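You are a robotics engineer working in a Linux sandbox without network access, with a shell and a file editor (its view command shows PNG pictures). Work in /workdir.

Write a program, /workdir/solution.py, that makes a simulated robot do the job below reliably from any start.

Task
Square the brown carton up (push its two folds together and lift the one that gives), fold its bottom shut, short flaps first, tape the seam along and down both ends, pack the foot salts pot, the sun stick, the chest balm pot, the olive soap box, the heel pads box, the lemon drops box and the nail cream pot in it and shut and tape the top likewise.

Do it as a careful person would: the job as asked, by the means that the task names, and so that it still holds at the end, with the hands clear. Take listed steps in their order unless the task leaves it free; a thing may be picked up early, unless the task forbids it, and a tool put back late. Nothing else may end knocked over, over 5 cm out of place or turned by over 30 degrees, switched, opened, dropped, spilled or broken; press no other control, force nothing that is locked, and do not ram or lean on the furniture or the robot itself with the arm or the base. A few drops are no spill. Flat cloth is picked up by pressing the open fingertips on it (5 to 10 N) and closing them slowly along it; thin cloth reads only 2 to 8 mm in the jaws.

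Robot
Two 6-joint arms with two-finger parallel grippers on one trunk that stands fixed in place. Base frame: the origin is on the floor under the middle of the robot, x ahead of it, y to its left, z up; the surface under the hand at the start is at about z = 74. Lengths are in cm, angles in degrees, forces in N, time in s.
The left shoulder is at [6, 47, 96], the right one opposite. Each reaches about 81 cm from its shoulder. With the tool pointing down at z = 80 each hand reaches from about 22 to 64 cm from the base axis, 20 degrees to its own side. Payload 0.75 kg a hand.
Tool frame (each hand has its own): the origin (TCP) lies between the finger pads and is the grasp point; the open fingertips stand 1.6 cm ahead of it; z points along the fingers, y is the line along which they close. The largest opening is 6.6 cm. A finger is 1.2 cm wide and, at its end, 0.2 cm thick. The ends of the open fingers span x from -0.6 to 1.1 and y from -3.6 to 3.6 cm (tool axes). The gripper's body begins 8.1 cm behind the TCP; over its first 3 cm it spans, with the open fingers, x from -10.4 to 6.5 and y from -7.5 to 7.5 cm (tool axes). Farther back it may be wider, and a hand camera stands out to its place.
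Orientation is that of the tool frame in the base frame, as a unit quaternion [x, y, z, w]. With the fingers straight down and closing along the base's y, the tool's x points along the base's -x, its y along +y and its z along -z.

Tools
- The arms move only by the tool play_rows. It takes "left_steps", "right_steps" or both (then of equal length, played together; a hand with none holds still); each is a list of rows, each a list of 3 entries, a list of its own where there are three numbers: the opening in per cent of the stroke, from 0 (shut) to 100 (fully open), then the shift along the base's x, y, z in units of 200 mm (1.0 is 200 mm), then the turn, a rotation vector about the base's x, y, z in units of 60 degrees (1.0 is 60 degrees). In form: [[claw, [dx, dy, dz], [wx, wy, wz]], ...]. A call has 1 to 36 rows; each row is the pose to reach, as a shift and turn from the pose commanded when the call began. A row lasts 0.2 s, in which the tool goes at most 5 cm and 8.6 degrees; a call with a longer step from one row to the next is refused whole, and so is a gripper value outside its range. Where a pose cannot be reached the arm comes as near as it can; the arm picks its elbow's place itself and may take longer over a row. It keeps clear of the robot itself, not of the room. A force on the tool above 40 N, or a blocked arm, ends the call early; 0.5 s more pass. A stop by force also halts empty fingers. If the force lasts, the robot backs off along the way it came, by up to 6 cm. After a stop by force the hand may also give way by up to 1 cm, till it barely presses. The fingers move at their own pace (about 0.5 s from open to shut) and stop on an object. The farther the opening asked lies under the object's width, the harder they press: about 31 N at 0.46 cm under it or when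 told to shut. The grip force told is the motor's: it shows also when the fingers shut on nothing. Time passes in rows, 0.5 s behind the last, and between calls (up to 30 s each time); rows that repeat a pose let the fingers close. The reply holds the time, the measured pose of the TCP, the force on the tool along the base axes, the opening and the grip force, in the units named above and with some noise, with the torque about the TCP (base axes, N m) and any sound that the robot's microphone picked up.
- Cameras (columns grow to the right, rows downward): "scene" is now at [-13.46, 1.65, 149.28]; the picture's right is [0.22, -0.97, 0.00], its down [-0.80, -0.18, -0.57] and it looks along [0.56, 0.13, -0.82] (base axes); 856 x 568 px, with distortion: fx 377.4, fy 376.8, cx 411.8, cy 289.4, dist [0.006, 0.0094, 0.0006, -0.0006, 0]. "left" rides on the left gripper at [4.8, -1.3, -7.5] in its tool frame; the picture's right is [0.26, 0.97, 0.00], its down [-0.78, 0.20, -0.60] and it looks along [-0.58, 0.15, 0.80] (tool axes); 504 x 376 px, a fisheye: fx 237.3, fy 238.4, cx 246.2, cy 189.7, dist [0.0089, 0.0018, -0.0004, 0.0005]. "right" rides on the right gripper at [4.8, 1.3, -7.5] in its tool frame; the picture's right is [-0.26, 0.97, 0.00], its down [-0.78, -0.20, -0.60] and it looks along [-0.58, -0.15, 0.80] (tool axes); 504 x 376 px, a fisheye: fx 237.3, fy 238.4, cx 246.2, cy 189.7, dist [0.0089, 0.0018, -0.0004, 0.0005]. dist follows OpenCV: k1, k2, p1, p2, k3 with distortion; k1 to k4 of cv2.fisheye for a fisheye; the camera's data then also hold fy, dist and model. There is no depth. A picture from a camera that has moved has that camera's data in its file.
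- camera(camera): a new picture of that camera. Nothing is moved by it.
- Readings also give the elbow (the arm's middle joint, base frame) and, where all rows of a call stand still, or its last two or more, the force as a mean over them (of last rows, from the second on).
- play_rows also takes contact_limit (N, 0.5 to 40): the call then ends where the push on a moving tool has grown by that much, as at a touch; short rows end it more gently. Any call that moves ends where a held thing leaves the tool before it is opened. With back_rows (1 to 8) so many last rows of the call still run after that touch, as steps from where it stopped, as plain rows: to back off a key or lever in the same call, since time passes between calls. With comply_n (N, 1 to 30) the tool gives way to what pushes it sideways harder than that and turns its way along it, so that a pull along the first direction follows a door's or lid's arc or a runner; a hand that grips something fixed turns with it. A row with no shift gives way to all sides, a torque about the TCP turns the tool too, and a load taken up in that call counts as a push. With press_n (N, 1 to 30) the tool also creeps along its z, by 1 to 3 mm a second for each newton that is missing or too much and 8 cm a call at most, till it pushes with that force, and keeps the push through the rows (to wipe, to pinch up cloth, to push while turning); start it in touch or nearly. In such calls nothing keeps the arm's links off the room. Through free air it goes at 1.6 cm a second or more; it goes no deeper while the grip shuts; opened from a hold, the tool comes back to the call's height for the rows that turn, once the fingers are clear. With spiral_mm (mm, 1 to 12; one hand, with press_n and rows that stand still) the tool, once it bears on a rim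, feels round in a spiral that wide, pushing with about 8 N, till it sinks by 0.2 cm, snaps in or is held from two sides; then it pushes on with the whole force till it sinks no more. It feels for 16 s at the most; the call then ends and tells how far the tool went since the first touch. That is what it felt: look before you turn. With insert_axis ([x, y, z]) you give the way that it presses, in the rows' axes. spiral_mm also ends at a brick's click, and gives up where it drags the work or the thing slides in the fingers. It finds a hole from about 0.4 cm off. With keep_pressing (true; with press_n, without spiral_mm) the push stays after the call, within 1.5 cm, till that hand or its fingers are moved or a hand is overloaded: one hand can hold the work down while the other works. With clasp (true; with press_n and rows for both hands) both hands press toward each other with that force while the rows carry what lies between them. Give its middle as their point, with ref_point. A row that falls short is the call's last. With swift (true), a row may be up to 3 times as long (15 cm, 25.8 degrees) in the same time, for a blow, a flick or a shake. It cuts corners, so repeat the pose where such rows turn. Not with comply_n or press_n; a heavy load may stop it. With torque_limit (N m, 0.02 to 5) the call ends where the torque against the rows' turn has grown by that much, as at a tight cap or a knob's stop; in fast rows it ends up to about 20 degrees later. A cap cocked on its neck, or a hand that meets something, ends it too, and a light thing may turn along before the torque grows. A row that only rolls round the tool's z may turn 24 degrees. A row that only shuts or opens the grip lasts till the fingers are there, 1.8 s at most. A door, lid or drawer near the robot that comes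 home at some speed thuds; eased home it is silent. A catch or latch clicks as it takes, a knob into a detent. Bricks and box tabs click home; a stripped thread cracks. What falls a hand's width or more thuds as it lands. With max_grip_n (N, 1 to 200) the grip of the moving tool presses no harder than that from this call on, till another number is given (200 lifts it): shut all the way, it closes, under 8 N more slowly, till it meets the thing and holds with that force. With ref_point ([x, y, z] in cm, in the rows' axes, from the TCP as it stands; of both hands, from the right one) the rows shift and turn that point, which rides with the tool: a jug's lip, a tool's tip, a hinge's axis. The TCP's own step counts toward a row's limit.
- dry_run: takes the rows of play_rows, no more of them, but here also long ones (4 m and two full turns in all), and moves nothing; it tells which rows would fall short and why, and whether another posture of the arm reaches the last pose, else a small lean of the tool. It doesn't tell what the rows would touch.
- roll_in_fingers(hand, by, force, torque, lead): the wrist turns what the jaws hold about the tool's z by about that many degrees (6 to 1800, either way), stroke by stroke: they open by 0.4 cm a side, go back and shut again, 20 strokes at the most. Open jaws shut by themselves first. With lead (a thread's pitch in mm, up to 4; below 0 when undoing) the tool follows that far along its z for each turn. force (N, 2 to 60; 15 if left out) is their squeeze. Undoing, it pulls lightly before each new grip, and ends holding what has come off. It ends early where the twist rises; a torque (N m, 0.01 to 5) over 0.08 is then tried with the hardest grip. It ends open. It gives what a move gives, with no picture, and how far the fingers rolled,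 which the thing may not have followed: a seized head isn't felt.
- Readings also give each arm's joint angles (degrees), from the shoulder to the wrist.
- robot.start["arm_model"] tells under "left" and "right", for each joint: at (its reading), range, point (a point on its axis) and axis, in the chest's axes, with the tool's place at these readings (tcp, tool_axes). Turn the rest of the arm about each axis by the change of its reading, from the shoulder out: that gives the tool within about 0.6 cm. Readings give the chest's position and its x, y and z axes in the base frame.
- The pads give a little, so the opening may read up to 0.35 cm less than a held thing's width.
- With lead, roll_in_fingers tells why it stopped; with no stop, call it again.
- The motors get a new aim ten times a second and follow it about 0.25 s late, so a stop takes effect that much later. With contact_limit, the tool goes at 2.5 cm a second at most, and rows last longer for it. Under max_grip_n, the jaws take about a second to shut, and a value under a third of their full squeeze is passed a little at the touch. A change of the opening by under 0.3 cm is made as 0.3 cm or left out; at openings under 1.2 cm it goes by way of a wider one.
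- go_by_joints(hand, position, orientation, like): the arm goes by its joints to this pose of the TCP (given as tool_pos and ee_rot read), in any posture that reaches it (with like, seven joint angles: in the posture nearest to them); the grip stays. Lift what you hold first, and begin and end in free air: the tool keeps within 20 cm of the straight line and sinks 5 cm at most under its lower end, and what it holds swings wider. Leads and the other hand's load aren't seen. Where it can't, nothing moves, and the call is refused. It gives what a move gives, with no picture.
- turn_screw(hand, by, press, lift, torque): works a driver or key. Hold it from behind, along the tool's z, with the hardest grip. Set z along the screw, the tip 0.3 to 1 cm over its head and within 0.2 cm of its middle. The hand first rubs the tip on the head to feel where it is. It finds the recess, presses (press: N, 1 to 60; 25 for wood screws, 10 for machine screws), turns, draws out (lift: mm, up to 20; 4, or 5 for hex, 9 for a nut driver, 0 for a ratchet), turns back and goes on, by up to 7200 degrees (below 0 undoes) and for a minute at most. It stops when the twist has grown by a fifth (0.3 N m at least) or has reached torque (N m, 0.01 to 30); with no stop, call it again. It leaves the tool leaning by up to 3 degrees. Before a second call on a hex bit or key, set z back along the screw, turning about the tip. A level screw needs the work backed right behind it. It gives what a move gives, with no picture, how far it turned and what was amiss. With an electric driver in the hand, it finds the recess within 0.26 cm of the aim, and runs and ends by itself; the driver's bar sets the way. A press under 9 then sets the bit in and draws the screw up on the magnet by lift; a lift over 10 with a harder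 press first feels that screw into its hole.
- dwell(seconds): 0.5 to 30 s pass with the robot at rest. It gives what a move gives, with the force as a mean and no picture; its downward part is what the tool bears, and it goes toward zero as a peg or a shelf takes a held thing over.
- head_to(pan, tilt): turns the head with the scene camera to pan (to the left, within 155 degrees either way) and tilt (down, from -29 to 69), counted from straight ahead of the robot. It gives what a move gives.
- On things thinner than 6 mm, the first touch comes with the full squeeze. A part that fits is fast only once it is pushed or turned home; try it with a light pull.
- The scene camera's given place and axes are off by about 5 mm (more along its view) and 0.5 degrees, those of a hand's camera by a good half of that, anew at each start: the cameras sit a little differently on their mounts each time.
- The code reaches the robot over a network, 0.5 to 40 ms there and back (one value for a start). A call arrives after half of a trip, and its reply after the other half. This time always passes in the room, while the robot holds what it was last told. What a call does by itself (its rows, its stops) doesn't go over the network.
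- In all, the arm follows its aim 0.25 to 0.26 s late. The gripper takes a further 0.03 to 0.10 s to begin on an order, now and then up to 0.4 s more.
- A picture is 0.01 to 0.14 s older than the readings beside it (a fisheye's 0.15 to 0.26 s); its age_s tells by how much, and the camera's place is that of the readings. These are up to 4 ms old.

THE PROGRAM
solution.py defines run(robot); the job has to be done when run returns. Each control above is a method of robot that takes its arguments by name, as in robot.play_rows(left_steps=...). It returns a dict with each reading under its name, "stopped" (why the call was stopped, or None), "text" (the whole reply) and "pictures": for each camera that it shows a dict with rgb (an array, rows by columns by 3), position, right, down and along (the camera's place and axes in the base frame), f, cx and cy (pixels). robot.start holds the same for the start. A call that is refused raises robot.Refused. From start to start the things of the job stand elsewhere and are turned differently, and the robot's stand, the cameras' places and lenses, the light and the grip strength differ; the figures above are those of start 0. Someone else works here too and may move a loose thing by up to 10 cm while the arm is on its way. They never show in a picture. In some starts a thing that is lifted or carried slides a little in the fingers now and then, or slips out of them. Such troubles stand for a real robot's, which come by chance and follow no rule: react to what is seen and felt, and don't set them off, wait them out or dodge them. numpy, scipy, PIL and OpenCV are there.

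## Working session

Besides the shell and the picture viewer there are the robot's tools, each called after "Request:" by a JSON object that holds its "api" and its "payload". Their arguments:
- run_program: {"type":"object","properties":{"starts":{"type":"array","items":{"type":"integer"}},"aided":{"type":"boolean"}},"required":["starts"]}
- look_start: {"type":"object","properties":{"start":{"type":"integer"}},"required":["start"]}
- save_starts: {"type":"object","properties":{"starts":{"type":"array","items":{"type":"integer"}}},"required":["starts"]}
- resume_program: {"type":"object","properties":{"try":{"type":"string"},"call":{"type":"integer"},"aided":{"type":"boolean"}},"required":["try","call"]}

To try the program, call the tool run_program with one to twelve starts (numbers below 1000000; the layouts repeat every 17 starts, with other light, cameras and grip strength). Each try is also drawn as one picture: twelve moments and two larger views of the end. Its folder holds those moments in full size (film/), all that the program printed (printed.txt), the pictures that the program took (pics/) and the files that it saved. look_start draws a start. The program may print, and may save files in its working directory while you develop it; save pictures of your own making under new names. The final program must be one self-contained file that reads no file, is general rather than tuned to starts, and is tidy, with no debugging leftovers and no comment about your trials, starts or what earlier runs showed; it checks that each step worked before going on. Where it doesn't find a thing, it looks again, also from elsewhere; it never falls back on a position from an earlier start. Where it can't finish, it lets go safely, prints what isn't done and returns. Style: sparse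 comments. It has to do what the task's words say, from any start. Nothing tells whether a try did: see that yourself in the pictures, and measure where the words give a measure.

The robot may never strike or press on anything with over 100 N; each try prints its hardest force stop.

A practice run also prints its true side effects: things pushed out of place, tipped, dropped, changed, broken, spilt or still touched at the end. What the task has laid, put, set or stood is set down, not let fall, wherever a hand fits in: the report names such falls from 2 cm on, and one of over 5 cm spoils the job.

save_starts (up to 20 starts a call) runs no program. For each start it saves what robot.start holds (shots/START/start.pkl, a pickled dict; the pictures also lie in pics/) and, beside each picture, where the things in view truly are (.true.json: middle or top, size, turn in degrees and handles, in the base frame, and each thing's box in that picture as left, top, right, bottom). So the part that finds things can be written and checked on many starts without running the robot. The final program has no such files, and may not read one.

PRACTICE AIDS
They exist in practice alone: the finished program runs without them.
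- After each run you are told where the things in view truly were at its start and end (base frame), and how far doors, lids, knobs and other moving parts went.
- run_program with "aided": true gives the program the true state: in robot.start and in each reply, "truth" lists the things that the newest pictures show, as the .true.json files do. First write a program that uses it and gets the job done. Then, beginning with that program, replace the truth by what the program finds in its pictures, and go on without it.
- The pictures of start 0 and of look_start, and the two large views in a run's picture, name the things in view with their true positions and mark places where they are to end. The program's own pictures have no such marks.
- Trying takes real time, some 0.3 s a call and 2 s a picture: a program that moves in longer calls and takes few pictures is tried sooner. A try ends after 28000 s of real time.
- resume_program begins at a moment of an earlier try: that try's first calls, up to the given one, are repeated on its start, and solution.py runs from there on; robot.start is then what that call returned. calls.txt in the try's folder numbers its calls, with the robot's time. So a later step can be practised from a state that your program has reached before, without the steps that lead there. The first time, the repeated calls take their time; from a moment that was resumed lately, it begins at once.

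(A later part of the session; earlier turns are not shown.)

```bash
cd /workdir && cat src/h_goods.py src/i_fold.py src/j_job.py
```

```text
# ---------------------------------------------------------------- moving the goods

Move = namedtuple('Move', 'worth arm hold put rise')
GENTLE, FIRM = {'max_grip_n': 12}, {'max_grip_n': 200}


def held_at(item, hold):
    return hold._replace(p=item.centre + item.axes @ hold.p, R=item.axes @ hold.R)


def pick_way(pick):
    z = pick.R[:, 2]
    return [shifted(pick, -8 * z), pick, shifted(pick, 5 * unit(2 * Z - z))]


class Porter(Bench):
    def leeway(self, arm, way, blocks, least=.2):
        """The room that the arm has along a way, in cm; its joints' room counts too."""
        for q in sorted(arm.postures(way[1], 3), key=room, reverse=True):
            if gap(padded(arm.balls(q, way[1].grip)), blocks) < least:
                break
            (before, a), (after, b) = arm.follow(q, way[:1]), arm.follow(q, way[2:])
            if min(a, b) > 3:
                return min(a / 6, b / 6, gap(padded(np.vstack([arm.balls(p, way[1].grip) for p in before + after])), blocks))
        return -1

    def picks(self, item, arm, wanted=lambda pitch: True):
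        """The best way to take an item at each pitch and depth, with its worth."""
        blocks, found = self.body.obstacles(item.name), []
        for pitch, worth, holds in item.holds():
            options = []
            for hold in holds if wanted(pitch) else ():
                pick = held_at(item, hold)
                if pick.R[2, 2] < -.05 and abs(pick.R[2, 1]) < .6:
                    leeway = self.leeway(arm, pick_way(pick), blocks)
                    if leeway > .2:
                        options.append((worth + min(leeway, 1.5) + min(hold.grip - item.width(hold.R), 2.5) / 2 - 2 * abs(pick.R[2, 1])
                                        - np.abs(arm.posture(pick, arm.q) - arm.q).max() / 600, pitch, hold))
            found += sorted(options, key=lambda option: -option[0])[:1]
        return sorted(found, key=lambda option: -option[0])

    def put_at(self, item, hold, R, place, floor):
        """The tool's pose that sets an item down there, with the tool turned so."""
        axes = R @ hold.R.T
        centre = vec(*place, floor + np.abs(axes[2]) @ item.size / 2)
        return Pose(centre + axes @ hold.p, R, min(STROKE, item.width(hold.R) + 1.8))

    def is_stored(self, item):
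        x, y, _ = item.centre
        return item.tilt < 1 and abs(y - self.board[1]) > 39 and math.hypot(x - 6, abs(y) - 47) < 52

    def free_places(self, item, arm, xs, ys, radius):
        others = [block for name, block in self.body.things.items() if name != item.name]
        places = [rz(self.board[2])[:2, :2] @ (x, y * arm.sign) + self.board[:2] for y in ys for x in xs]
        return [place for place in places if 25 < place[0] < 54 and gap(vec((*place, 77, radius)), others) > 0]

    def plan_storing(self, item):
        """Stands the item on either end if it can; else lays it down where it is easy to take anew."""
        moves = []
        for arm in (self.left, self.right):
            if item.centre[1] * arm.sign < -12:
                continue
            blocks = self.body.obstacles(item.name)
            store = self.free_places(item, arm, range(13, -17, -2), (42, 51.5), 5)
            spare = self.free_places(item, arm, (6, 9, 3, 12, 0), (26, 29, 32, 23, 36, 40, 52), 5)
            for worth, pitch, hold in self.picks(item, arm):
                for quarter, cost, places in ((0, 0, store), (180, .3, store), (90, 4, spare), (-90, 4, spare)):
                    lean = wrap(pitch - quarter)
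                    cost += .5 * (arm is self.right)
                    if abs(lean) > 75 or any(move.worth > worth - cost for move in moves):
                        continue
                    for place, heading in itertools.product(places, (0, 180, 90, -90, 45, -45, 135, -135)):
                        put = self.put_at(item, hold, rz(heading) @ ry(lean) @ DOWN, place, self.floor(vec(*place, 0)))
                        if self.leeway(arm, [shifted(put, 7 * Z), put], blocks, .5) > .5:
                            moves.append(Move(worth - cost, arm, hold, put, 7))
                            break
        return max(moves, key=lambda move: move.worth, default=None)

    def carrying(self, arm):
        return len(arm.holds) > 0 and arm.opening > arm.span - .7

    def take(self, item, move):
        body, arm, hold = self.body, move.arm, move.hold
        planned = held_at(item, hold)
        body.travel(arm, pick_way(planned)[0], pick_way(planned)[1:])
        body.settle(arm)
        view = self.look(arm)
        if not item.track(view, self.floor):
            raise Failed(f'the {item.name} is not where it was')
        above, pick, lifted = pick_way(held_at(item, hold))
        if not (body.move(arm, [between(above, pick, .4), pick], speed=1.5, hold=1, options=GENTLE) and
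                body.move(arm, pick._replace(grip=0))):
            raise Failed(f'the hand met something at the {item.name}')
        if abs(arm.opening - item.width(hold.R)) > .8:
            raise Failed(f'the hand missed the {item.name}')
        del body.things[item.name]
        arm.span, arm.holds = arm.opening, carried(item.balls(), Pose(-hold.p @ hold.R, hold.R.T))
        body.move(arm, lifted._replace(grip=0), speed=2)

    def set_down(self, item, move):
        body, arm, put = self.body, move.arm, move.put
        above, near, down = (shifted(put, up * Z)._replace(grip=0) for up in (move.rise, 1.2, -.1))
        for again in (True, True, False):
            try:
                if not self.carrying(arm):
                    raise Failed(f'the {item.name} slipped')
                body.travel(arm, above, [down])
                body.settle(arm)
                if not body.move(arm, near, speed=2):
                    raise Failed(f'the {item.name} was stopped on its way down')
                break
            except Failed:
                if not again or not self.carrying(arm):
                    raise
        body.move(arm, down, speed=.5, hold=1)
        body.move(arm, arm.aim._replace(grip=put.grip))
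        arm.empty()
        item.axes = put.R @ move.hold.R.T
        item.centre, item.views = put.p - item.axes @ move.hold.p, []
        self.note(item)
        body.move(arm, [shifted(put, 2 * Z), shifted(put, move.rise * Z)], speed=2)

    def let_go(self, arm):
        """Backs off after a mishap. What is still held is lowered till it stands."""
        body = self.body
        if self.carrying(arm):
            drop = min(gap(carried(arm.holds, arm.pose), body.furniture[:2]), 30)
            body.move(arm, shifted(arm.pose, -drop * Z), speed=.5, options={'contact_limit': 8})
        body.move(arm, arm.aim._replace(grip=STROKE, push=None))
        arm.empty()
        for back in pick_way(arm.aim)[::-2]:
            if arm.follow(arm.q, [back])[1] > 0 and body.move(arm, back, speed=2):
                break

    def store(self, item):
        for _ in range(5):
            move = None
            try:
                self.find(item)
                if self.is_stored(item):
                    return True
                move = self.plan_storing(item)
                if move is None:
                    return False
                self.park(self.body.other(move.arm))
                self.take(item, move)
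                self.set_down(item, move)
                if self.is_stored(item):
                    return True
            except Failed as trouble:
                print(f'Once more: {trouble}.')
                item.views = []
                if move:
                    self.let_go(move.arm)
        return False

    def clear_bench(self):
        """Stands all the goods out of the carton's way."""
        self.take_stock()
        left = sorted(self.items, key=lambda item: -item.centre[0] if item.views else 0)
        for check in (True, False, False):
            left = [item for item in left if not self.store(item)]
            self.park(self.left, self.right)
            if check:
                scene = self.look()
                left += [item for item in self.items if item not in left and not item.shows_in(scene)]
        if left:
            raise Failed(f'the {left[0].name} could not be cleared out of the way')


# ---------------------------------------------------------------- squaring and folding

FOLD_A, FOLD_B, FOLD_C = 18.5, -3.5, -18.4
WORK = {'bottom up': vec(36, -8, 42), 'upright': vec(41, -8, 46)}
WATCH = {'left': Pose(vec(34, 21, 109), rz(-80) @ ry(-10) @ DOWN, STROKE), 'right': Pose(vec(40, -37, 109), rz(90) @ ry(-10) @ DOWN, STROKE)}


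def flipped(way):
    return [pose._replace(R=pose.R @ rz(180)) for pose in way]


def pinch_way(pose, grip=4.5, back=8):
    pose = pose._replace(grip=grip)
    return [shifted(pose, -back * pose.R[:, 2]), pose]


def on_long_flap(side, along, slant, grip=0):
    """Pinches the far (1) or near (-1) long flap from above, slanting along the seam."""
    return tip_at((side * WIDE, along, 3.7), frame((0, sin(slant), -cos(slant)), X), grip)


def on_short_flap(k, bend, lean, grip=0, tilt=None):
    """Pinches the short flap at end k, bent inward so far; lean turns the hand in the flap's plane."""
    R = rx(k * (bend if tilt is None else tilt)) @ ry(lean) @ DOWN
    return tip_at(vec(.6 * sin(-lean), k * (LONG - 4.5 * sin(bend)), 4.5 * cos(bend)), R, grip)


def straddling(k, inward, up, roll, grip, across=-3, pitch=32):
    """One finger over the short flap at end k, the other outside the near long flap."""
    span = -X * cos(roll) + vec(0, -k * sin(pitch), cos(pitch)) * sin(roll)
    R = frame((0, -k * cos(pitch), -sin(pitch)), -k * span)
    return tip_at(vec(across, k * (LONG - inward), up) + span * (grip / 2 + .1), R, grip)


class Folder(Porter):
    def note_carton(self, carton):
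        self.carton = carton
        self.body.things['carton'] = carton.block()

    def watch(self, *arms):
        """Draws these hands back to where they overlook the carton; returns their views and the head's."""
        for arm in arms:
            self.body.travel(arm, WATCH[arm.side])
        return [self.look()] + [self.look(arm) for arm in arms]

    def see_carton(self, *arms):
        """Finds the carton near where it should be; looks again, and farther round, if it doesn't show well."""
        for within in (1, 2):
            views = self.watch(*arms or (self.left, self.right))
            carton, score = self.carton.found(views, within); self.score = score
            if score > 25 * len(views):
                self.note_carton(carton)
                return carton
        raise Failed('the carton is not to be made out')

    def both(self, way, **how):
        """Moves both hands; the way is a function of the arm."""
        return self.body.go(**{arm.side: way(arm) for arm in (self.left, self.right)}, **how)

    def roomiest(self, arm, ways, enough=1.2):
        """The first of these ways that leaves the arm enough room, else the one that leaves most."""
        blocks = self.body.obstacles('carton')
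        rated = [(min(self.leeway(arm, way, blocks, 0), enough), way) for way in ways]
        leeway, way = max(rated, key=lambda entry: entry[0])
        if leeway <= 0:
            raise Failed(f'the {arm.side} arm has no room at the carton')
        return way

    def approach(self, **ways):
        """Brings the hands to where their ways begin, from above if there is no plain route."""
        body = self.body
        for side, way in ways.items():
            try:
                body.travel(body.arms[side], way[0], way[1:])
            except Failed:
                body.travel(body.arms[side], shifted(way[0], 9 * Z), way)
                body.move(body.arms[side], way[0])
        body.settle(*(body.arms[side] for side in ways))

    def open_out(self, fork):
        """Pushes the two folds together and swings the one that gives up and over."""
        body, F = self.body, rz(self.flat[2])

        def tips(k, y, z, inward=0, up=0):
            grip = .25 if k > 0 else fork
            point = F @ (0, y + k * .4 * (grip + .4), z + .3 * (grip + .4)) + (*self.flat[:2], BOARD)
            return tip_at(point, F @ rx(-36 * k) @ DOWN, grip, (F @ (0, -k * inward, up), TIP * Z))

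        def swing(angle, inward=0, up=0):
            return tips(-1, FOLD_B - 15 * cos(angle), 15 * sin(angle), inward, up)

        edge = {1: FOLD_A, -1: FOLD_C}
        rise = ((8, 13, 5), (15, 10, 3), (25, 8, 2), (40, 6, 0), (55, 5, 0), (70, 4, 0), (85, 3, -2))
        over = [swing(angle, 0, -9) for angle in (95, 110, 120, 128)]
        back = [swing(angle, 0, -3) for angle in (120, 110, 100)] + [swing(96)._replace(grip=3)]
        self.approach(left=[tips(1, FOLD_A + 2, 4), tips(1, FOLD_A, 0)], right=[tips(-1, FOLD_C - 2, 4), *(swing(*s) for s in rise), *over])
        self.both(lambda arm: tips(arm.sign, edge[arm.sign] + 1.8 * arm.sign, 0, 0, -4), speed=1.2)
        self.both(lambda arm: [tips(arm.sign, edge[arm.sign], 0, push, -4) for push in (2, 13)], speed=.4)
        body.go(left=[tips(1, FOLD_A, 0, push, -4) for _, push, _ in rise], right=[swing(*step) for step in rise], speed=.7)
        body.go(left=tips(1, FOLD_A + 1, 0), right=over[0], speed=1)
        body.move(self.left, [tips(1, FOLD_A + 8, 4), tips(1, FOLD_A + 14, 22)]); self.dev('away')
        body.move(self.right, over[1:], speed=1, hold=2); self.dev('over')
        body.move(self.right, back, speed=1, hold=2); self.dev('back')
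        body.move(self.right, [shifted(back[-1], F @ (0, -y, z)) for y, z in ((2.5, 1), (4, 3.5), (10, 8))], speed=1)
        return Carton('lying', *(F @ (0, 5.5, 0))[:2] + self.flat[:2], self.flat[2], 4)

    def square_up(self):
        for fork in (1.15, 1.4, .9, 1.15, 1.6):
            self.flat = find_flat(self.look(), self.flat)
            self.note_carton(self.open_out(fork))
            return

    def carry(self, arm, holds, goal):
        """Takes the carton by a flap, in the best of these ways, and stands it at a goal."""
        start, ways = self.carton, []
        corners = (start.panels.reshape(-1, 3) - start.centre) @ start.R
        for hold, dip in holds:
            way = pinch_way(start.at(hold._replace(R=ry(dip) @ hold.R)))
            for t, clear in [(t, 2.5) for t in np.linspace(0, 1, 11)] + [(1, 1), (1, -.2)]:
                R = rz(start.yaw + (goal.yaw - start.yaw) * t) @ ry(-90 * (1 - t) * (start.stance == 'lying'))
                centre = vec(*start.place + (goal.place - start.place) * t, BOARD + clear - (corners @ R.T)[:, 2].min())
                way.append(Pose(centre + R @ (hold.p + HINGES[LEFT] * Z), R @ ry(dip * max(0, 1 - 3 * t)) @ hold.R, 0))
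            ways.append(way)
        way = self.roomiest(arm, ways)
        self.approach(**{arm.side: way})
        self.body.move(arm, way[1], speed=1.5, options=FIRM)
        self.body.move(arm, way[1]._replace(grip=0)); self.dev('pinch')
        held = .1 < arm.opening < .9
        if held:
            self.body.move(arm, way[2:-1], speed=1.6, spin=6); self.dev('carried')
            self.body.move(arm, way[-1], speed=.5, hold=1)
            self.note_carton(goal)
        self.body.move(arm, arm.aim._replace(grip=4))
        self.body.move(arm, pinch_way(arm.aim, 4, 9)[0], speed=2)
        return held

    def stand_up(self):
        skew = self.carton.skew
        holds = [on_long_flap(1, along - WIDE * sin(skew), slant) for slant, along in ((-30, 2.5), (-45, 0), (-55, -1))]
        holds = [(hold, dip) for dip in (0, 8, 15, 22) for hold in holds + flipped(holds)]
        self.carry(self.left, holds, Carton('bottom up', *WORK['bottom up'], skew))

    def crease_short_flap(self):
        """Twists one short flap inward: that braces the tube, which a push would fold flat again."""
        body, arm, ways = self.body, self.right, []
        for tilt, lean in itertools.product((10, 20, 30), (0, -20, 20)):
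            way = pinch_way(on_short_flap(1, 0, lean, tilt=tilt), STROKE, 7) + [on_short_flap(1, tilt / 2, lean, tilt=tilt)]
            way += [on_short_flap(1, bend, lean) for bend in (tilt, 45, 60)]
            way += [on_short_flap(1, 40, lean), *pinch_way(on_short_flap(1, 30, lean), 4, 9)[::-1]]
            ways += [[self.carton.at(pose) for pose in each] for each in (way, flipped(way))]
        way = self.roomiest(arm, ways)
        self.approach(right=way)
        body.move(arm, way[1], speed=2, options=FIRM)
        body.move(arm, way[2], hold=3); self.dev('pinch')
        body.move(arm, way[3:6], speed=1, spin=4, hold=2); self.dev('twist')
        body.move(arm, way[6:8], speed=1, spin=5, hold=2)
        body.move(arm, way[8], speed=2)

    def latch_short_flaps(self):
        """Both hands fold the short flaps in, and roll the near long flap over them so that they stay."""
        carton = self.carton

        def stages(k):
            rest = carton.flaps[LEFT if k > 0 else RIGHT]

            def touch(bend, off=.6):
                radius = np.interp(bend, (30, 90), (6, 4.3))
                return radius * sin(bend) - off * cos(bend), radius * cos(bend) + off * sin(bend), 0, STROKE

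            steps = ([(-3, 10, 0, STROKE)], [touch(rest, 2.2), touch(rest)],
                     [touch(rest + (100 - rest) * t) for t in np.linspace(.15, 1, 7)],
                     [(4.3, -.5, roll, STROKE) for roll in (15, 30, 45, 60, 75, 95)], [(4.3, -.5, 95, grip) for grip in (5.5, 4.5, 3.5, 2.8)],
                     [(4.3, 0, 95, 5), (4.3, .5, 95, STROKE)] + [(4.3, .5, roll, STROKE) for roll in (75, 55, 35)],
                     [(-3, 5, 35, STROKE), (-5, 11, 35, STROKE)])
            return [[carton.at(straddling(k, *step)) for step in stage] for stage in steps]

        self.approach(**{side: sum(stages(k), []) for side, k in SIDE.items()})
        for left, right in zip(stages(1)[1:], stages(-1)[1:]):
            self.body.go(left=left, right=right, speed=1, spin=6, hold=1); self.dev('strad')


# ---------------------------------------------------------------- the job

class Job(Folder):
    pass
```

```bash
cd /workdir && cat src/dev.py e2.py mk2.py L.py fake.py
```

```text
import pickle, base64, zlib
np.set_printoptions(precision=2, suppress=True, linewidth=160)
def fm(v, n=1): return '(' + ','.join(f'{x:.{n}f}' for x in v) + ')'
class Spy:
    """dev wrapper: keeps the newest truth, logs everything"""
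    def __init__(s, robot): s.merge = None; s._r = robot; s.start = robot.start; s.Refused = robot.Refused; s.T = {}; s.last = robot.start; s.n = CALL0; s.tag = ''; s.note(robot.start)
    def note(s, r):
        if r.get('truth'): s.T = {t['name'].replace('brown carton ', ''): t for t in r['truth']}
        if s.merge is not None and r.get('truth'): s.merge.update(s.T)
        if 'time_s' in r: s.last = r
    def __getattr__(s, k):
        f = getattr(s._r, k)
        def g(**a):
            r = f(**a); s.n += 1; s.note(r)
            if r.get('stopped'): print('STOP', s.n, r['stopped'][:80])
            for key in r:
                if 'reach' in key: print('SHORT', s.n, key[:10], r[key])
            if k == 'camera':
                c = r['pictures'][a['camera']]
                with open('shots.pkl', 'ab') as o: pickle.dump((s.n, s.tag, a['camera'], {**c, 'rgb': cv2.imencode('.png', c['rgb'])[1]}, r.get('truth'), {k: v for k, v in s.last.items() if k not in ('pictures', 'text', 'truth')}), o)
            return r
        return g
def flatten(o,seen):
    if isinstance(o,(Spy,View)): return None
    if isinstance(o,tuple) and hasattr(o,'_fields'): return ('#T',type(o).__name__,[flatten(x,seen) for x in o])
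    if type(o).__name__ in globals() and hasattr(o,'__dict__') and not isinstance(o,np.ndarray):
        if id(o) in seen: return ('#R',id(o))
        seen.add(id(o)); return ('#O',type(o).__name__,id(o),{k:flatten(v,seen) for k,v in o.__dict__.items() if not callable(v)})
    if isinstance(o,dict): return {k:flatten(v,seen) for k,v in o.items()}
    if isinstance(o,(list,tuple)): return type(o)(flatten(x,seen) for x in o)
    return o
def unflatten(o,seen):
    if isinstance(o,tuple) and o and isinstance(o[0],str) and o[0][:1]=='#':
        if o[0]=='#T': return globals()[o[1]](*[unflatten(x,seen) for x in o[2]])
        if o[0]=='#R': return seen[o[1]]
        x=seen[o[2]]=object.__new__(globals()[o[1]]); x.__dict__.update({k:unflatten(v,seen) for k,v in o[3].items()}); return x
    if isinstance(o,dict): return {k:unflatten(v,seen) for k,v in o.items()}
    if isinstance(o,(list,tuple)): return type(o)(unflatten(x,seen) for x in o)
    return o
def save(j,name): pickle.dump((j.body.robot.n,flatten(j,set())),open(f'ck_{name}.pkl','wb'))
def restore(blob,robot):
    j=unflatten(pickle.loads(zlib.decompress(base64.b64decode(blob)))[1],{}); j.body.robot=robot; return j
def flaps(b):
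    return ' '.join(f"{''.join(w[0] for w in n.split()[:2])}={t['now']:.0f}" for n, t in sorted(b.robot.T.items()) if 'flap' in n)
def tbox(b, end='bottom'):
    T = b.robot.T; P = {k: vec(*T[f'{k} {end} flap']['pivot']) for k in ('left', 'right', 'front', 'back') if f'{k} {end} flap' in T}
    if 'left' in P and 'right' in P: c = (P['left'] + P['right']) / 2; n = unit((P['left'] - P['right']) * vec(1, 1, 0))
    else: c = (P['front'] + P['back']) / 2 - .4 * Z; n = unit(np.cross(Z, P['back'] - P['front']))
    return c, n * np.sign(n @ vec(-.5, 1, 0))
def guntrue(b):
    t = b.robot.T['red tape gun']; h = vec(*t['handles'][0]); d = unit(vec(*t['centre']) - h)
    w = unit(np.cross(d, -b.right.R[:, 1])); u = turn(-10.2 * w) @ d; G = np.column_stack([u, np.cross(w, u), w])
    return h + 23.5 * u - 3.3 * G[:, 1], G
END='bottom'
def tcart(T):
    """true state from the truth list: walls and flaps"""
    s=''
    for n in ('left wall','right wall'):
        if n in T: s=f"a={T[n]['now']:.0f}"; break
    else:
        if 'back wall' in T: s=f"a={180-T['back wall']['now']:.0f}"
    s+=' '+' '.join(f"{''.join(w[0] for w in n.split()[:2])}={t['now']:.0f}" for n,t in sorted(T.items()) if 'flap' in n and (abs(t['now'])>1.5 or END in n))
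    if 'brown carton' in T: t=T['brown carton']; s+=f" C{t['centre']} y{t['yaw']} t{t['tilt']}"
    return s
def dev(j,tag,cam='scene'):
    r=j.body.robot; r.tag=tag; r.camera(camera=cam)
    print(r.n,tag,*[f"{a.side[0]}{fm(a.pose.p-a.aim.p)}o{a.opening:.1f}" for a in (j.left,j.right)],tcart(r.T),*j.body.sounds); j.body.sounds=[]
Job.dev=dev
def seen(j,tag='seen',*arms):
    r=j.body.robot; r.tag=tag; r.merge={}; c=j.see_carton(*arms); T,r.merge=r.merge,None; print(r.n,tag,fm(c.numbers),f'{j.score:.0f} |',tcart(T)); return c
STEPS=[('ready',lambda j:j.get_ready()),('clear',lambda j:j.clear_bench()),('open',lambda j:(j.square_up(),seen(j))),('stood',lambda j:(j.stand_up(),seen(j))),
       ('creased',lambda j:(j.crease_short_flap(),seen(j))),('latched',lambda j:(j.latch_short_flaps(),seen(j)))]
def run(robot):
    robot=Spy(robot); j=restore(STATE,robot) if STATE else Job(robot); names=[n for n,_ in STEPS]
    for name,f in STEPS[names.index(FROM)+1 if FROM else 0:]: f(j); save(j,name)
import sys,glob,pickle,base64,zlib
# mk2.py [run start checkpoint]: solution.py = src/[a-y]_*.py + dev.py + e2.py
src=''.join(open(f).read() for f in sorted(glob.glob('src/[a-y]_*.py')))
st='STATE=None\nCALL0=0\nFROM=None\n'
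if len(sys.argv)>3:
    run=glob.glob(f'runs/{sys.argv[1].zfill(3)}_start{sys.argv[2]}')[0]; raw=open(f'{run}/ck_{sys.argv[3]}.pkl','rb').read(); n=pickle.loads(raw)[0]
    st=f'STATE={base64.b64encode(zlib.compress(raw))!r}\nCALL0={n}\nFROM={sys.argv[3]!r}\n'; print('resume',run[5:],n)
open('solution.py','w').write(src+open('src/dev.py').read()+st+open('e2.py').read())
import glob
exec(''.join(open(f).read() for f in sorted(glob.glob('/workdir/src/[a-y]_*.py'))))
CALL0=0
exec(open('/workdir/src/dev.py').read())
from PIL import Image
from mont import mont
def shots(run):
    run=glob.glob(f'/workdir/runs/{str(run).zfill(3)}*')[0]; out=[]
    with open(run+'/shots.pkl','rb') as f:
        while True:
            try: n,tag,cam,c,tr,r=pickle.load(f)
            except EOFError: return out
            c['rgb']=cv2.imdecode(c['rgb'],1); out.append((n,tag,cam,c,tr,r))
import tools
def view(S,target=(36,-9,92),f=700,w=504,h=376,cols=3):
    mont([tools.upright(s[3],list(target),f=f,w=w,h=h) if s[2]=='scene' else Image.fromarray(s[3]['rgb']).resize((w,h)) for s in S],'/workdir/v/a.png',cols,labels=[f'{s[0]} {s[1]}' for s in S])
HAND=np.array([(0,3.6,1.6),(0,-3.6,1.6)]+[(x,y,z) for x in (-2.5,2.5) for y in (-7.5,7.5) for z in (-8.1,-11)]+[(6.5,y,z) for y in (-2,2) for z in (-7.5,-11)]+[(-10.4,y,z) for y in (-3,3) for z in (-9,-15)]+[(x,y,-20) for x in (-4,4) for y in (-4,4)])
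def clear(P):
    W=P.p+HAND@P.R.T; plat=np.maximum(W[:,0]-18.5,W[:,2]-83.3).min()
    return min(plat,(W[2:,2]-74.9).min())
def track(side,way,q=None,first=None):
    Q=[]
    for P in way:
        S=postures(side,P.p,P.R)
        if not S: return None
        q=(S[first or 0] if q is None else min(S,key=lambda s:np.abs(s-q).max())); Q.append(q)
    return np.array(Q)
def marg(side,way):
    best=-99
    for f in (0,1):
        Q=track(side,way,first=f)
        if Q is not None: best=max(best,min(min(room(q) for q in Q),60-np.abs(np.diff(Q,axis=0)).max() if len(Q)>1 else 99))
    return best
def yawn(y): return vec(-sin(y),cos(y),0)

def shots(run,start=None):
    run=sorted(glob.glob(f'/workdir/runs/{str(run).zfill(3)}_start{"*" if start is None else start}'))[0]; out=[]
    with open(run+'/shots.pkl','rb') as f:
        while True:
            try: n,tag,cam,c,tr,r=pickle.load(f)
            except EOFError: return out
            c['rgb']=cv2.imdecode(c['rgb'],1); out.append((n,tag,cam,c,tr,r))
def ortho(v,x0,x1,y0,y1,z,ppc=10,F=None):
    xs=x1-np.arange(int((x1-x0)*ppc))/ppc; ys=y1-np.arange(int((y1-y0)*ppc))/ppc
    A,B=np.meshgrid(xs,ys,indexing='ij'); P=np.stack([A,B,np.full(A.shape,z)],-1)
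    if F is not None: P=F[0]+P@F[1].T
    uv=v.project(P).astype(np.float32)
    return cv2.remap(v.rgb,uv[...,0],uv[...,1],cv2.INTER_CUBIC)
def draw(d,s=None,scale=1):
    im=cv2.resize(d.view.rgb,None,fx=scale,fy=scale,interpolation=cv2.INTER_CUBIC)
    for i,m in enumerate(d.pixels[:,1]):
        if not d.shown[i] or np.abs(m).max()>3000: continue
        m=(m+.5)*scale-.5; cv2.circle(im,tuple(int(x*4) for x in m),5,(0,255,0) if s is None or s[i]>.25 else (255,0,255),-1,cv2.LINE_AA,2)
    return Image.fromarray(im)
def ck(run,start,name='ready'):
    return unflatten(pickle.load(open(f'/workdir/runs/{run:03d}_start{start}/ck_{name}.pkl','rb'))[1],{})
def trueview(j,s):
    v=View(s[3]); cam=s[2]
    v.p,v.R=v.nudged(j.body.head) if cam=='scene' else j.body.arms[cam].eye(v,np.delete(vec(*s[5][cam+'_joint angles']),2)); return v
import json
def truth(st):
    T={}
    for f in sorted(glob.glob(f'/workdir/shots/{st%17}/pics/*.true.json')):
        for t in json.load(open(f))['things']: T[t['name']]=t
    return T
def calibrated(st):
    from fake import Fake
    j=Job(Fake()); b=j.body; j.board,j.flat,b.head,A=pickle.load(open(f'/workdir/runs/063_start{st}/cal.pkl','rb'))
    for h,(o,m) in A.items(): b.arms[h].offset,b.arms[h].mount=o,m
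    return j
def crop(v,c,half=24,ppc=12):
    a=unit(c-v.p); r=unit(np.cross(a,Z)); d=np.cross(a,r); n=int(2*half*ppc); t=(np.arange(n)-n/2)/ppc
    P=c+t[None,:,None]*r+t[:,None,None]*d; uv=v.project(P).astype(np.float32)
    im=cv2.remap(v.rgb,uv[...,0],uv[...,1],cv2.INTER_CUBIC)
    def to(px):
        R=v.rays(px.reshape(-1,2)); W=v.p+R*(((c-v.p)@a)/(R@a))[:,None]-c
        return np.column_stack([W@r,W@d])*ppc+n/2
    return im,to
def sheet(run,start,tags=None,ck_=None,c=None,cols=4,half=22,ppc=8,cam=None,out='v/a.png'):
    S=[s for s in shots(run,start) if (tags is None or s[0] in tags or s[1] in tags) and (cam is None or s[2]==cam)]
    n=int(2*half*ppc)
    ims=[Image.fromarray(crop(View(s[3]),vec(*(c or (37,-6,86))),half,ppc)[0]) if s[2]=='scene' else Image.fromarray(s[3]['rgb']).resize((n,n*3//4)) for s in S]
    mont(ims,out,cols,labels=[f'{s[0]} {s[1]}' for s in S])
def over(c,v,half=20,ppc=12,centre=None):
    im,to=crop(v,c.centre if centre is None else centre,half,ppc); d=c.sketch(v); sc=responses(d,2)[1][:,2:7].max(1)
    for p,sh,s in zip(d.pixels,d.shown,sc):
        if sh:
            m=to(p[1])[0]; cv2.circle(im,(int(m[0]*4),int(m[1]*4)),7,(0,255,0) if s>.25 else (255,0,255),-1,cv2.LINE_AA,2)
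    return Image.fromarray(im)
def why(j,arm,way,but=('carton',)):
    out=[]; blocks=j.body.obstacles(*but)
    for q in arm.postures(way[1],-30):
        (B,a),(A,b)=arm.follow(q,way[:1]),arm.follow(q,way[2:]); Q=np.array(B[::-1]+A)
        g=[gap(padded(arm.balls(p,way[1].grip)),blocks) for p in Q]
        out.append(f'room{min(a,b):.0f} gap{min(g):.1f}@{np.argmin(g)}/{len(Q)} lo{fm(Q.min(0),0)} hi{fm(Q.max(0),0)}')
    return ' || '.join(out)
from L import *
class Fake:
    Refused=RuntimeError
    def __init__(s,q=None):
        s.q=q or {'left':vec(37.1,11.8,83.7,0,85.5,36.9),'right':vec(53.9,25.9,67.8,0,87.3,53.7)}; s.g=dict(left=6.59,right=6.59); s.t=0; s.log=[]; s.calls=0; s.tag=''; s.watch=None; s.start=s.reply()
    def reply(s):
        s.calls+=1; r={'stopped':None}
        for h in SIDE: r[h+'_joint angles']=np.insert(s.q[h],2,0); r[h+'_opening']=max(.3,s.g[h])
        return r
    def note(s):
        s.log.append((s.tag,dict(s.q),dict(s.g)))
        if s.watch: s.watch(s)
    def play_rows(s,left_steps=None,right_steps=None,**o):
        W={h:w for h,w in (('left',left_steps),('right',right_steps)) if w}; P={h:forward(h,s.q[h]) for h in W}
        for i in range(len(list(W.values())[0])):
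            for h,w in W.items():
                g,d,r=w[i]; Q=[wrap(q) for q in inverse(h,P[h][0]+20*vec(*d),turn(60*vec(*r))@P[h][1])]
                q=min(Q,key=lambda q:np.abs(q-s.q[h]).max())
                if room(q)<-.5 and q[2]>14 or np.abs(q-s.q[h]).max()>40 or q[4]*s.q[h][4]<0: print('BAD',s.tag,h,fm(s.q[h],0),fm(q,0))
                s.q[h]=q; s.g[h]=g*STROKE/100
            s.t+=.2; s.note()
        s.t+=.5; return s.reply()
    def go_by_joints(s,hand,position,orientation,like):
        q=np.delete(like,2)
        for x in np.linspace(s.q[hand],q,6): s.q[hand]=x; s.note()
        s.t+=1.5; return s.reply()
    def head_to(s,**a): return s.reply()
    def dwell(s,seconds): s.t+=seconds; return s.reply()
```

```bash
cd /workdir && wc -l lib0.py && cat lib0.py | tail -n 150
```

```text
205 lib0.py
def Rx(a): return rot([1, 0, 0], a)
def ik(h, p, R, flip=False):
    w = np.asarray(p, float) - 20 * R[:, 2] - A(6, 47 * SIDE[h], 96)
    q0 = math.degrees(math.atan2(w[1], w[0])); r = math.hypot(w[0], w[1]); d = np.linalg.norm(w)
    L1, L2 = 30.585, 30.0
    c = (d * d - L1 * L1 - L2 * L2) / (2 * L1 * L2)
    if c > 1: return None
    e = math.acos(max(-1, c))
    a = math.atan2(r, w[2]) - math.atan2(L2 * math.sin(e), L1 + L2 * math.cos(e))
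    q1 = math.degrees(a) - 11.22; q2 = math.degrees(e) + 11.22
    M = (Rz(q0) @ Ry(q1 + q2)).T @ R
    q4 = math.degrees(math.acos(np.clip(M[2, 2], -1, 1)))
    q3 = math.degrees(math.atan2(M[1, 2], M[0, 2])); q5 = math.degrees(math.atan2(M[2, 1], -M[2, 0]))
    if flip: q3, q4, q5 = (q3 + 360) % 360 - 180, -q4, (q5 + 360) % 360 - 180
    k = -SIDE[h]
    return A(k * q0, q1, q2, k * q3, q4, k * q5)
LO = A(-175, -104, 2, -175, -105, -175); HI = A(175, 70, 178, 175, 126, 175)
def margin(q):
    return -99 if q is None else min((q - LO).min(), (HI - q).min(), q[2] - 14)
def camframe(h):
    k = SIDE[h]
    return A(4.8, -1.3 * k, -7.5), np.column_stack([unit([.26 * k, .97, 0]), unit([-.78, .2 * k, -.6]), unit([-.58, .15 * k, .8])])
def project(c, P):
    P = np.atleast_2d(np.asarray(P, float)) - c['position']
    x, y, z = P @ c['right'], P @ c['down'], P @ c['along']
    k = c['dist']
    if c['model'] == 'fisheye':
        r = np.hypot(x, y) + 1e-9; t = np.arctan2(r, z); t2 = t * t
        s = t * (1 + t2 * (k[0] + t2 * (k[1] + t2 * (k[2] + t2 * k[3])))) / r
        u, v = x * s, y * s
    else:
        x, y = x / z, y / z; r2 = x * x + y * y
        s = 1 + r2 * (k[0] + r2 * (k[1] + r2 * k[4]))
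        u = x * s + 2 * k[2] * x * y + k[3] * (r2 + 2 * x * x); v = y * s + k[2] * (r2 + 2 * y * y) + 2 * k[3] * x * y
    return np.stack([c['f'] * u + c['cx'], c['fy'] * v + c['cy']], -1)
def rays(c, uv):
    uv = np.atleast_2d(np.asarray(uv, float)).reshape(-1, 1, 2)
    K = np.array([[c['f'], 0, c['cx']], [0, c['fy'], c['cy']], [0, 0, 1]])
    if c['model'] == 'fisheye': n = cv2.fisheye.undistortPoints(uv, K, np.asarray(c['dist'], float))[:, 0]
    else: n = cv2.undistortPoints(uv, K, np.asarray(c['dist'], float))[:, 0]
    d = n[:, :1] * c['right'] + n[:, 1:] * c['down'] + c['along']
    return d / np.linalg.norm(d, axis=1, keepdims=True)
def on_z(c, uv, z):
    d = rays(c, uv)
    return c['position'] + d * ((z - c['position'][2]) / d[:, 2:3])
def truth(b):
    return {t['name'].replace('brown carton ', ''): t for t in b.last.get('truth', [])}
def ang(b):
    T = truth(b)
    for n in ('left wall', 'right wall'):
        if n in T: return T[n]['now']
    return 180 - T['back wall']['now'] if 'back wall' in T else -1
def fm(v, n=1): return '(' + ','.join(f'{x:.{n}f}' for x in v) + ')'
def say(b, tag='', hs=('left', 'right')):
    L = b.last; s = f"[{tag}] t{L['time_s']}"
    for h in hs:
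        s += f" {h[0]}:d{fm(b.pose(h)[0]-b.cmd[h][0])} F{fm(L[h+'_ft_force'],0)} o{L[h+'_opening']:.1f}"
    T = truth(b)
    s += f' | a={ang(b):.0f} ' + ' '.join(f"{''.join(w[0] for w in n.split()[:2])}={t['now']:.0f}" for n, t in sorted(T.items()) if 'flap' in n and abs(t['now']) > 1.5)
    if 'brown carton' in T: t = T['brown carton']; s += f" C{t['centre']} y{t['yaw']} t{t['tilt']}"
    for k in L:
        if 'sound' in k or 'hear' in k: s += f' {k}:{L[k]}'
    print(s)
def fk(h, q):
    k = -SIDE[h]
    R0 = Rz(k * q[0]); R1 = R0 @ Ry(q[1]); R2 = R1 @ Ry(q[2]); R3 = R2 @ Rz(k * q[3]); R4 = R3 @ Ry(q[4]); R5 = R4 @ Rz(k * q[5])
    s = A(6, 47 * SIDE[h], 96); e = s + R1 @ A(5.955, 0, 30); w = e + 30 * R2[:, 2]; p = w + 20 * R5[:, 2]
    ax = [k * R0[:, 2], R0[:, 1], R0[:, 1], k * R2[:, 2], R3[:, 1], k * R4[:, 2]]
    J = np.array([np.r_[np.cross(a, p - o) / 100, a] for a, o in zip(ax, (s, s, e, w, w, w))]).T
    return p, R5, J, e, w
def tcp(tip,R): return np.array(tip,float)-1.6*R[:,2]
def lookat(h,eye,target,up=(0,0,1)):
    cp,C=camframe(h); a=unit(np.array(target,float)-eye); r=unit(np.cross(a,up)); W=np.column_stack([r,np.cross(a,r),a])
    U,_,Vt=np.linalg.svd(W@C.T); R=U@Vt
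    return np.array(eye,float)-R@cp,R
def gunsay(b,tag):
    T=truth(b)
    s=f"[{tag}] t{b.last['time_s']} d{fm(b.pose('right')[0]-b.cmd['right'][0])} F{fm(b.last['right_ft_force'],0)} M{fm(b.last['right_wrist_torque'],2)} o{b.last['right_opening']:.2f} g{b.last['right_grip_force']:.0f}"
    for n,t in T.items():
        if 'tape' in n: s+=' '+str({k:v for k,v in t.items() if k not in('box',)})
    print(s)
def gunframe(t,lean):
    t=unit(t); l=math.radians(lean); z=A(0,0,1)
    u=-(z*math.cos(l)+t*math.sin(l)); v=z*math.sin(l)-t*math.cos(l)
    return np.column_stack([u,v,np.cross(u,v)])
def guntrue(b,sg=1):
    t=truth(b)['red tape gun']; p,R=b.pose('right'); h=A(*t['handles'][0]); d=A(*t['centre'])-h
    v=R[:,1]*sg; u=unit(d-(d@v)*v); G=np.column_stack([u,v,np.cross(u,v)])
    return h+23.5*u-3.3*v,G
def flaps(b):
    return ' '.join(f"{''.join(w[0] for w in n.split()[:2])}={t['now']:.0f}" for n,t in sorted(truth(b).items()) if 'flap' in n)
def joints(b,h): return np.delete(A(*b.last[h+'_joint angles']),2)
def jway(b,h,*poses,n=24):
    q=ik(h,*b.cmd[h]); q=joints(b,h) if q is None else q; out=[]
    for p,R,g in poses:
        q1=ik(h,p,R); assert margin(q1)>0,(h,p,q1)
        m=max(1,math.ceil(np.abs(q1-q).max()/4))
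        out+=[(*fk(h,q+(q1-q)*i/m)[:2],g) for i in range(1,m+1)]; q=q1
    return out
def chk(h,way,tag=''):
    Q=[ik(h,p,R) for p,R,g in way]
    if any(q is None for q in Q): print(tag,h,'UNREACHABLE',[i for i,q in enumerate(Q) if q is None]); return
    Q=np.array(Q); print(tag,h,'min',fm(Q.min(0),0),'max',fm(Q.max(0),0))
Z=A(0,0,1)
def tbox(b):
    T=truth(b); P={k:A(*T[k+' bottom flap']['pivot']) for k in ('left','right','front','back') if k+' bottom flap' in T}
    if 'left' in P and 'right' in P: c=(P['left']+P['right'])/2; n=unit(P['left']-P['right'])
    else:
        c=(P['front']+P['back'])/2; n=unit(np.cross(Z,P['back']-P['front']))
    return A(c[0],c[1],92.2),unit(n*A(1,1,0))
def yawn(yaw): return A(-math.sin(math.radians(yaw)),math.cos(math.radians(yaw)),0)
def strad(c,n,h,i,up,s,rho,w,far=0,sig=26):
    m=np.cross(n,Z)*(-1 if far else 1); f=-1 if far else 1
    k=SIDE[h]; g=math.radians(sig); p=math.radians(rho)
    z=-k*n*math.cos(g)-Z*math.sin(g); u=-k*n*math.sin(g)+Z*math.cos(g)
    e=-m*math.cos(p)+u*math.sin(p); R=frame(z,k*e*f)
    return (tcp(c+k*(11.2-i)*n-(7.5-s)*m+up*Z+e*(w/2+.1),R),R,min(100,w/.066))
def holdpose(c,n,i,up,w,sig=24):
    g=math.radians(sig); R=frame(-n*math.cos(g)-Z*math.sin(g),-np.cross(n,Z))
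    return (tcp(c+(11.2-i)*n+up*Z,R),R,min(100,w/.066))
def edgepinch(c,n,h,far,th,g,i=3.2,r=5.8,sig=20):
    k=SIDE[h]; f=1 if far else -1; m=np.cross(n,Z); t=math.radians(th); s=math.radians(sig)
    a=Z*math.cos(t)-f*m*math.sin(t); z=-k*n*math.cos(s)-a*math.sin(s); R=frame(z,np.cross(z,a))
    return (tcp(c+.4*Z+7.7*f*m+r*a+k*(11.2-i)*n,R),R,g)
def flat(c,n,h,i,q,up,w,sig=24):
    k=SIDE[h]; g=math.radians(sig); m=np.cross(n,Z); R=frame(-k*n*math.cos(g)-Z*math.sin(g),-k*m)
    return (tcp(c+k*(11.2-i)*n+q*m+up*Z,R),R,min(100,w/.066))
def guntrue(b,sg=1):
    t=truth(b)['red tape gun']; p,R=b.pose('right'); h=A(*t['handles'][0]); d=unit(A(*t['centre'])-h)
    w=unit(np.cross(d,R[:,1]*sg)); u=rot(w,-10.2)@d; G=np.column_stack([u,np.cross(w,u),w])
    return h+23.5*u-3.3*G[:,1],G
def ikn(h,p,R,q0):
    best=None
    for f in (0,1):
        q=ik(h,p,R,f)
        if q is None or margin(q)<=0: continue
        d=np.abs(q-q0).max()+(100 if margin(q)<10 else 0)
        if best is None or d<best[0]: best=(d,q)
    assert best,(h,p,ik(h,p,R))
    return best[1]
def jway(b,h,*poses,step=5):
    q=ikn(h,*b.cmd[h],joints(b,h)); out=[]
    for p,R,g in poses:
        q1=ikn(h,p,R,q); m=max(1,math.ceil(np.abs(q1-q).max()/step))
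        out+=[(*fk(h,q+(q1-q)*i/m)[:2],g) for i in range(1,m+1)]; q=q1
    return out
def diag(c,n,s,q,up,az=50,sig=19):
    m=np.cross(n,Z); a=math.radians(az); g=math.radians(sig); d=-n*math.cos(a)-m*math.sin(a)
    R=frame(d*math.cos(g)-Z*math.sin(g),np.cross(d,Z))
    return (tcp(c+s*n+q*m+up*Z,R),R,0)
```

```bash
cd /workdir && tail -n 50 runs/052_start3/solution.py; echo ------; cat runs/052_start3/printed.txt | tail -n 50; echo; ls runs/052_start3 runs/069_start2
```

```text
def guntrue(b):
    t = b.robot.T['red tape gun']; h = vec(*t['handles'][0]); d = unit(vec(*t['centre']) - h)
    w = unit(np.cross(d, -b.right.R[:, 1])); u = turn(-10.2 * w) @ d; G = np.column_stack([u, np.cross(w, u), w])
    return h + 23.5 * u - 3.3 * G[:, 1], G
STATE=None
CALL0=0
FROM=None
RESUME=({'left': ([34.10641053014647, -8.082517977235312, 91.22090904713146], [[0.046196640316957395, -0.9898816498972527, 0.13416478532058512], [-0.32227394188805386, -0.14189545164202066, -0.935951487622752], [0.9455185755993171, 4.161670293754912e-19, -0.3255681544571567]]), 'right': ([30.30986758626617, -4.007412504922807, 111.99326886416543], [[0.1882498611574234, -0.5971795408643537, 0.7797041655315501], [-0.7945642087377794, 0.3740229755939899, 0.4783038071359293], [-0.5772605200142457, -0.7095656486195322, -0.40408771613602057]])}, {'left': 0, 'right': 0})
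def gunframe(t,lean):
    u=-(Z*cos(lean)+t*sin(lean)); v=Z*sin(lean)-t*cos(lean); return np.column_stack([u,v,np.cross(u,v)])
def diag(c,n,s,q,up,az=50,sig=19):
    m=np.cross(n,Z); d=-n*cos(az)-m*sin(az); return tip_at(c+s*n+q*m+up*Z,frame(d*cos(sig)-Z*sin(sig),np.cross(d,Z)),0)
po,Ro=vec(-19.02,3.35,-1.22),frame(vec(.57,0,-.82),-Y); ROLLER=Ro.T@-po
def run(robot):
    robot=Spy(robot)
    if STATE: b=restore(STATE,robot)
    else:
        b=Body(robot)
        for h,(p,R) in RESUME[0].items():
            a=b.arms[h]; a.sent=np.array(p),np.array(R); a.aim=Pose(*a.sent); a.q=inverse(h,*a.sent,a.joints); a.grip=0
        b.right.load=4.2,Ro.T@(vec(-11,4,0)-po)
    b.picture('scene'); c,n=vec(37.4,-9.35,92.2),unit(vec(-.85,.53,0)); m=np.cross(n,Z); B=np.column_stack([n,m,Z])
    off=vec(0,.35,.2)
    def T(s,dz,l,fn=0,fz=0): G=gunframe(n,l); return Pose(c+B@vec(s,0,dz)+B@off+G@po,G@Ro,0,(fn*n+fz*Z,ROLLER))
    def rep(tag,cam=0):
        b.picture('scene'); s=f'{robot.n} {tag} read {fm((b.right.p+b.right.R@ROLLER-c)@B)}'
        try: c1,n1=tbox(b)
        except KeyError: c1,n1=c,n
        if 'red tape gun' in robot.T:
            o,G=guntrue(b); B1=np.column_stack([n1,np.cross(n1,Z),Z]); u=G[:,0]@B1
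            rep.e=(o-c1)@B1; s+=f' true {fm((o-c1)@B1)} lean {atan(-u[0],-u[2]):.0f} side {57*u[1]:.0f} box{fm(((c1-c)@B)[:2])}'
        print(s,flaps(b)[:11],*b.sounds); b.sounds=[]
        if cam: b.picture('left')
    def mv(*p,cam=0): b.go(right=T(*p),speed=.7,spin=4,hold=1); rep(p,cam)
    def free(*p): b.go(right=T(*p),speed=1.5); b.settle('right'); rep(('free',p))
    robot.n=max(robot.n,203)
    if not STATE:
        b.go(right=T(-16,5,10)); free(-14.5,-3.8,-8)
        mv(-12,-3.8,-8,7); mv(-12,-1.3,-8,7); mv(-12,1.2,-8,7); mv(-12.3,3.5,0,2); free(-9.7,3,0); mv(-9.7,1.8,0,0,-6); mv(-6.5,1.8,0,0,-6); mv(-3,1.8,0,0,-6)
        b.go(left=[diag(c,n,2.5,-2,2),diag(c,n,0,5.5,2),diag(c,n,0,5.5,-1.5)],speed=1,hold=2)
        mv(.5,1.8,0,0,-6); mv(3.5,1.8,0,0,-6); mv(6.5,1.8,0,0,-6); mv(9.6,1.8,0,0,-6); save(b,'top')
    mv(10.3,3,0); mv(12,3,60); mv(13.5,1.5,60); free(13.5,-.4,60)
    mv(12,-.4,60,-6); mv(12,-2.7,60,-6); mv(12,-5,60,-6); save(b,'wall')
    mv(14,-6,55); mv(19,-5,45); mv(23,0,35,cam=1)
    c,n=tbox(b)
    b.go(left=[diag(c,n,0,5.5,4),diag(c,n,5,12,12)])
    P=Pose(vec(39.3,-47.6,77),rz(189)@DOWN,0)
    b.go(right=T(20,12,35)); b.go(right=b.swing('right',shifted(P,25*Z))); b.go(right=shifted(P,13*Z)); b.settle('right')
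    b.go(right=shifted(P,.3*Z),speed=1); b.right.load=None; b.go(right=P._replace(grip=5),hold=3); b.go(right=shifted(P,15*Z)._replace(grip=5)); b.right.bias[:]=0; b.settle('right','left')
    b.picture('right'); print(robot.T.get('red tape gun')); b.picture('scene'); b.picture('left'); print(flaps(b)); save(b,'taped')
------
208 ('free', (-14.5, -3.8, -8)) read (-14.4,0.1,-3.8) true (-14.7,0.2,-4.2) lean -7 side 0 box(-0.0,0.0) bb=90 fb=85
210 (-12, -3.8, -8, 7) read (-10.1,-0.3,-4.3) true (-12.7,-0.3,-5.5) lean -3 side -2 box(-0.0,0.0) bb=90 fb=85
212 (-12, -1.3, -8, 7) read (-9.8,-0.4,-1.9) true (-12.6,-0.7,-3.1) lean -3 side -3 box(-0.0,0.0) bb=90 fb=85 rip
214 (-12, 1.2, -8, 7) read (-9.8,-0.3,0.6) true (-12.8,-0.8,-0.6) lean -2 side -4 box(-0.0,0.0) bb=90 fb=85
216 (-12.3, 3.5, 0, 2) read (-10.7,0.4,2.9) true (-12.9,-0.2,2.4) lean 4 side -3 box(-0.0,0.0) bb=90 fb=85
220 ('free', (-9.7, 3, 0)) read (-9.7,0.2,3.2) true (-10.7,0.6,2.7) lean 3 side 1 box(-0.0,0.0) bb=90 fb=85
222 (-9.7, 1.8, 0, 0, -6) read (-10.0,-0.0,2.2) true (-10.7,0.4,1.8) lean 4 side 2 box(-0.0,0.0) bb=90 fb=90 snap rip
224 (-6.5, 1.8, 0, 0, -6) read (-9.4,-0.5,2.1) true (-10.8,0.1,1.7) lean 10 side 2 box(-0.0,0.0) bb=90 fb=90
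226 (-3, 1.8, 0, 0, -6) read (-3.6,-0.1,1.9) true (-3.8,-1.0,1.7) lean 2 side -3 box(-0.0,0.0) bb=90 fb=90 rip
229 (0.5, 1.8, 0, 0, -6) read (-0.2,-0.1,1.9) true (-0.2,-1.2,1.8) lean 1 side -3 box(-0.1,-0.0) bb=90 fb=90 rip
231 (3.5, 1.8, 0, 0, -6) read (2.8,-0.1,1.9) true (2.9,-1.1,1.8) lean 1 side -3 box(-0.1,-0.0) bb=90 fb=90 rip
233 (6.5, 1.8, 0, 0, -6) read (5.6,-0.0,1.8) true (5.8,-1.2,1.8) lean 1 side -4 box(-0.1,-0.0) bb=90 fb=90 rip
235 (9.6, 1.8, 0, 0, -6) read (8.3,0.0,1.8) true (8.5,-1.3,1.8) lean 2 side -4 box(-0.1,-0.0) bb=90 fb=90 rip
237 (10.3, 3, 0) read (10.2,0.3,3.3) true (10.2,-0.6,3.2) lean 1 side -2 box(-0.1,-0.0) bb=90 fb=90
239 (12, 3, 60) read (11.3,0.3,4.2) true (12.0,-0.6,4.2) lean 61 side -2 box(-0.1,-0.0) bb=90 fb=90 rip
241 (13.5, 1.5, 60) read (12.7,0.4,2.9) true (13.2,-0.4,3.0) lean 61 side -1 box(-0.1,-0.0) bb=90 fb=90
244 ('free', (13.5, -0.4, 60)) read (13.4,0.5,-0.2) true (14.0,-0.2,-0.2) lean 61 side -1 box(-0.1,-0.0) bb=90 fb=90
246 (12, -0.4, 60, -6) read (11.3,0.0,0.3) true (12.5,-0.8,-0.3) lean 60 side -3 box(-0.2,0.0) bb=90 fb=90 rip
248 (12, -2.7, 60, -6) read (11.1,0.4,0.1) true (12.4,-0.9,-0.3) lean 64 side -3 box(-0.5,0.4) bb=90 fb=90
250 (12, -5, 60, -6) read (10.4,0.0,-3.8) true (13.0,-1.6,-5.4) lean 57 side -6 box(-0.5,0.4) bb=90 fb=90 rip
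252 (14, -6, 55) read (14.1,0.3,-5.9) true (16.6,-1.2,-7.3) lean 49 side -6 box(-0.5,0.4) bb=90 fb=90
254 (19, -5, 45) read (19.3,0.3,-5.4) true (21.9,-1.1,-6.5) lean 39 side -6 box(-0.5,0.4) bb=90 fb=90 snap
256 (23, 0, 35) read (23.4,0.4,-0.2) true (26.2,-1.0,-0.9) lean 29 side -6 box(-0.5,0.4) bb=90 fb=90
{'name': 'red tape gun', 'centre': [43.7, -45.4, 77.8], 'size': [30.7, 12.5, 5.8], 'yaw': 10.0, 'tilt': 0, 'foot_top_z': [74.9, 80.7], 'handles': [[34.8, -48.7, 77.8]]}
bb=90 bt=6 fb=90 lb=90

runs/052_start3:
calls.txt
ck_taped.pkl
ck_top.pkl
ck_wall.pkl
film
film.png
pics
printed.txt
shots.pkl
solution.py

runs/069_start2:
calls.txt
ck_latched.pkl
film
film.png
pics
printed.txt
shots.pkl
solution.py
```

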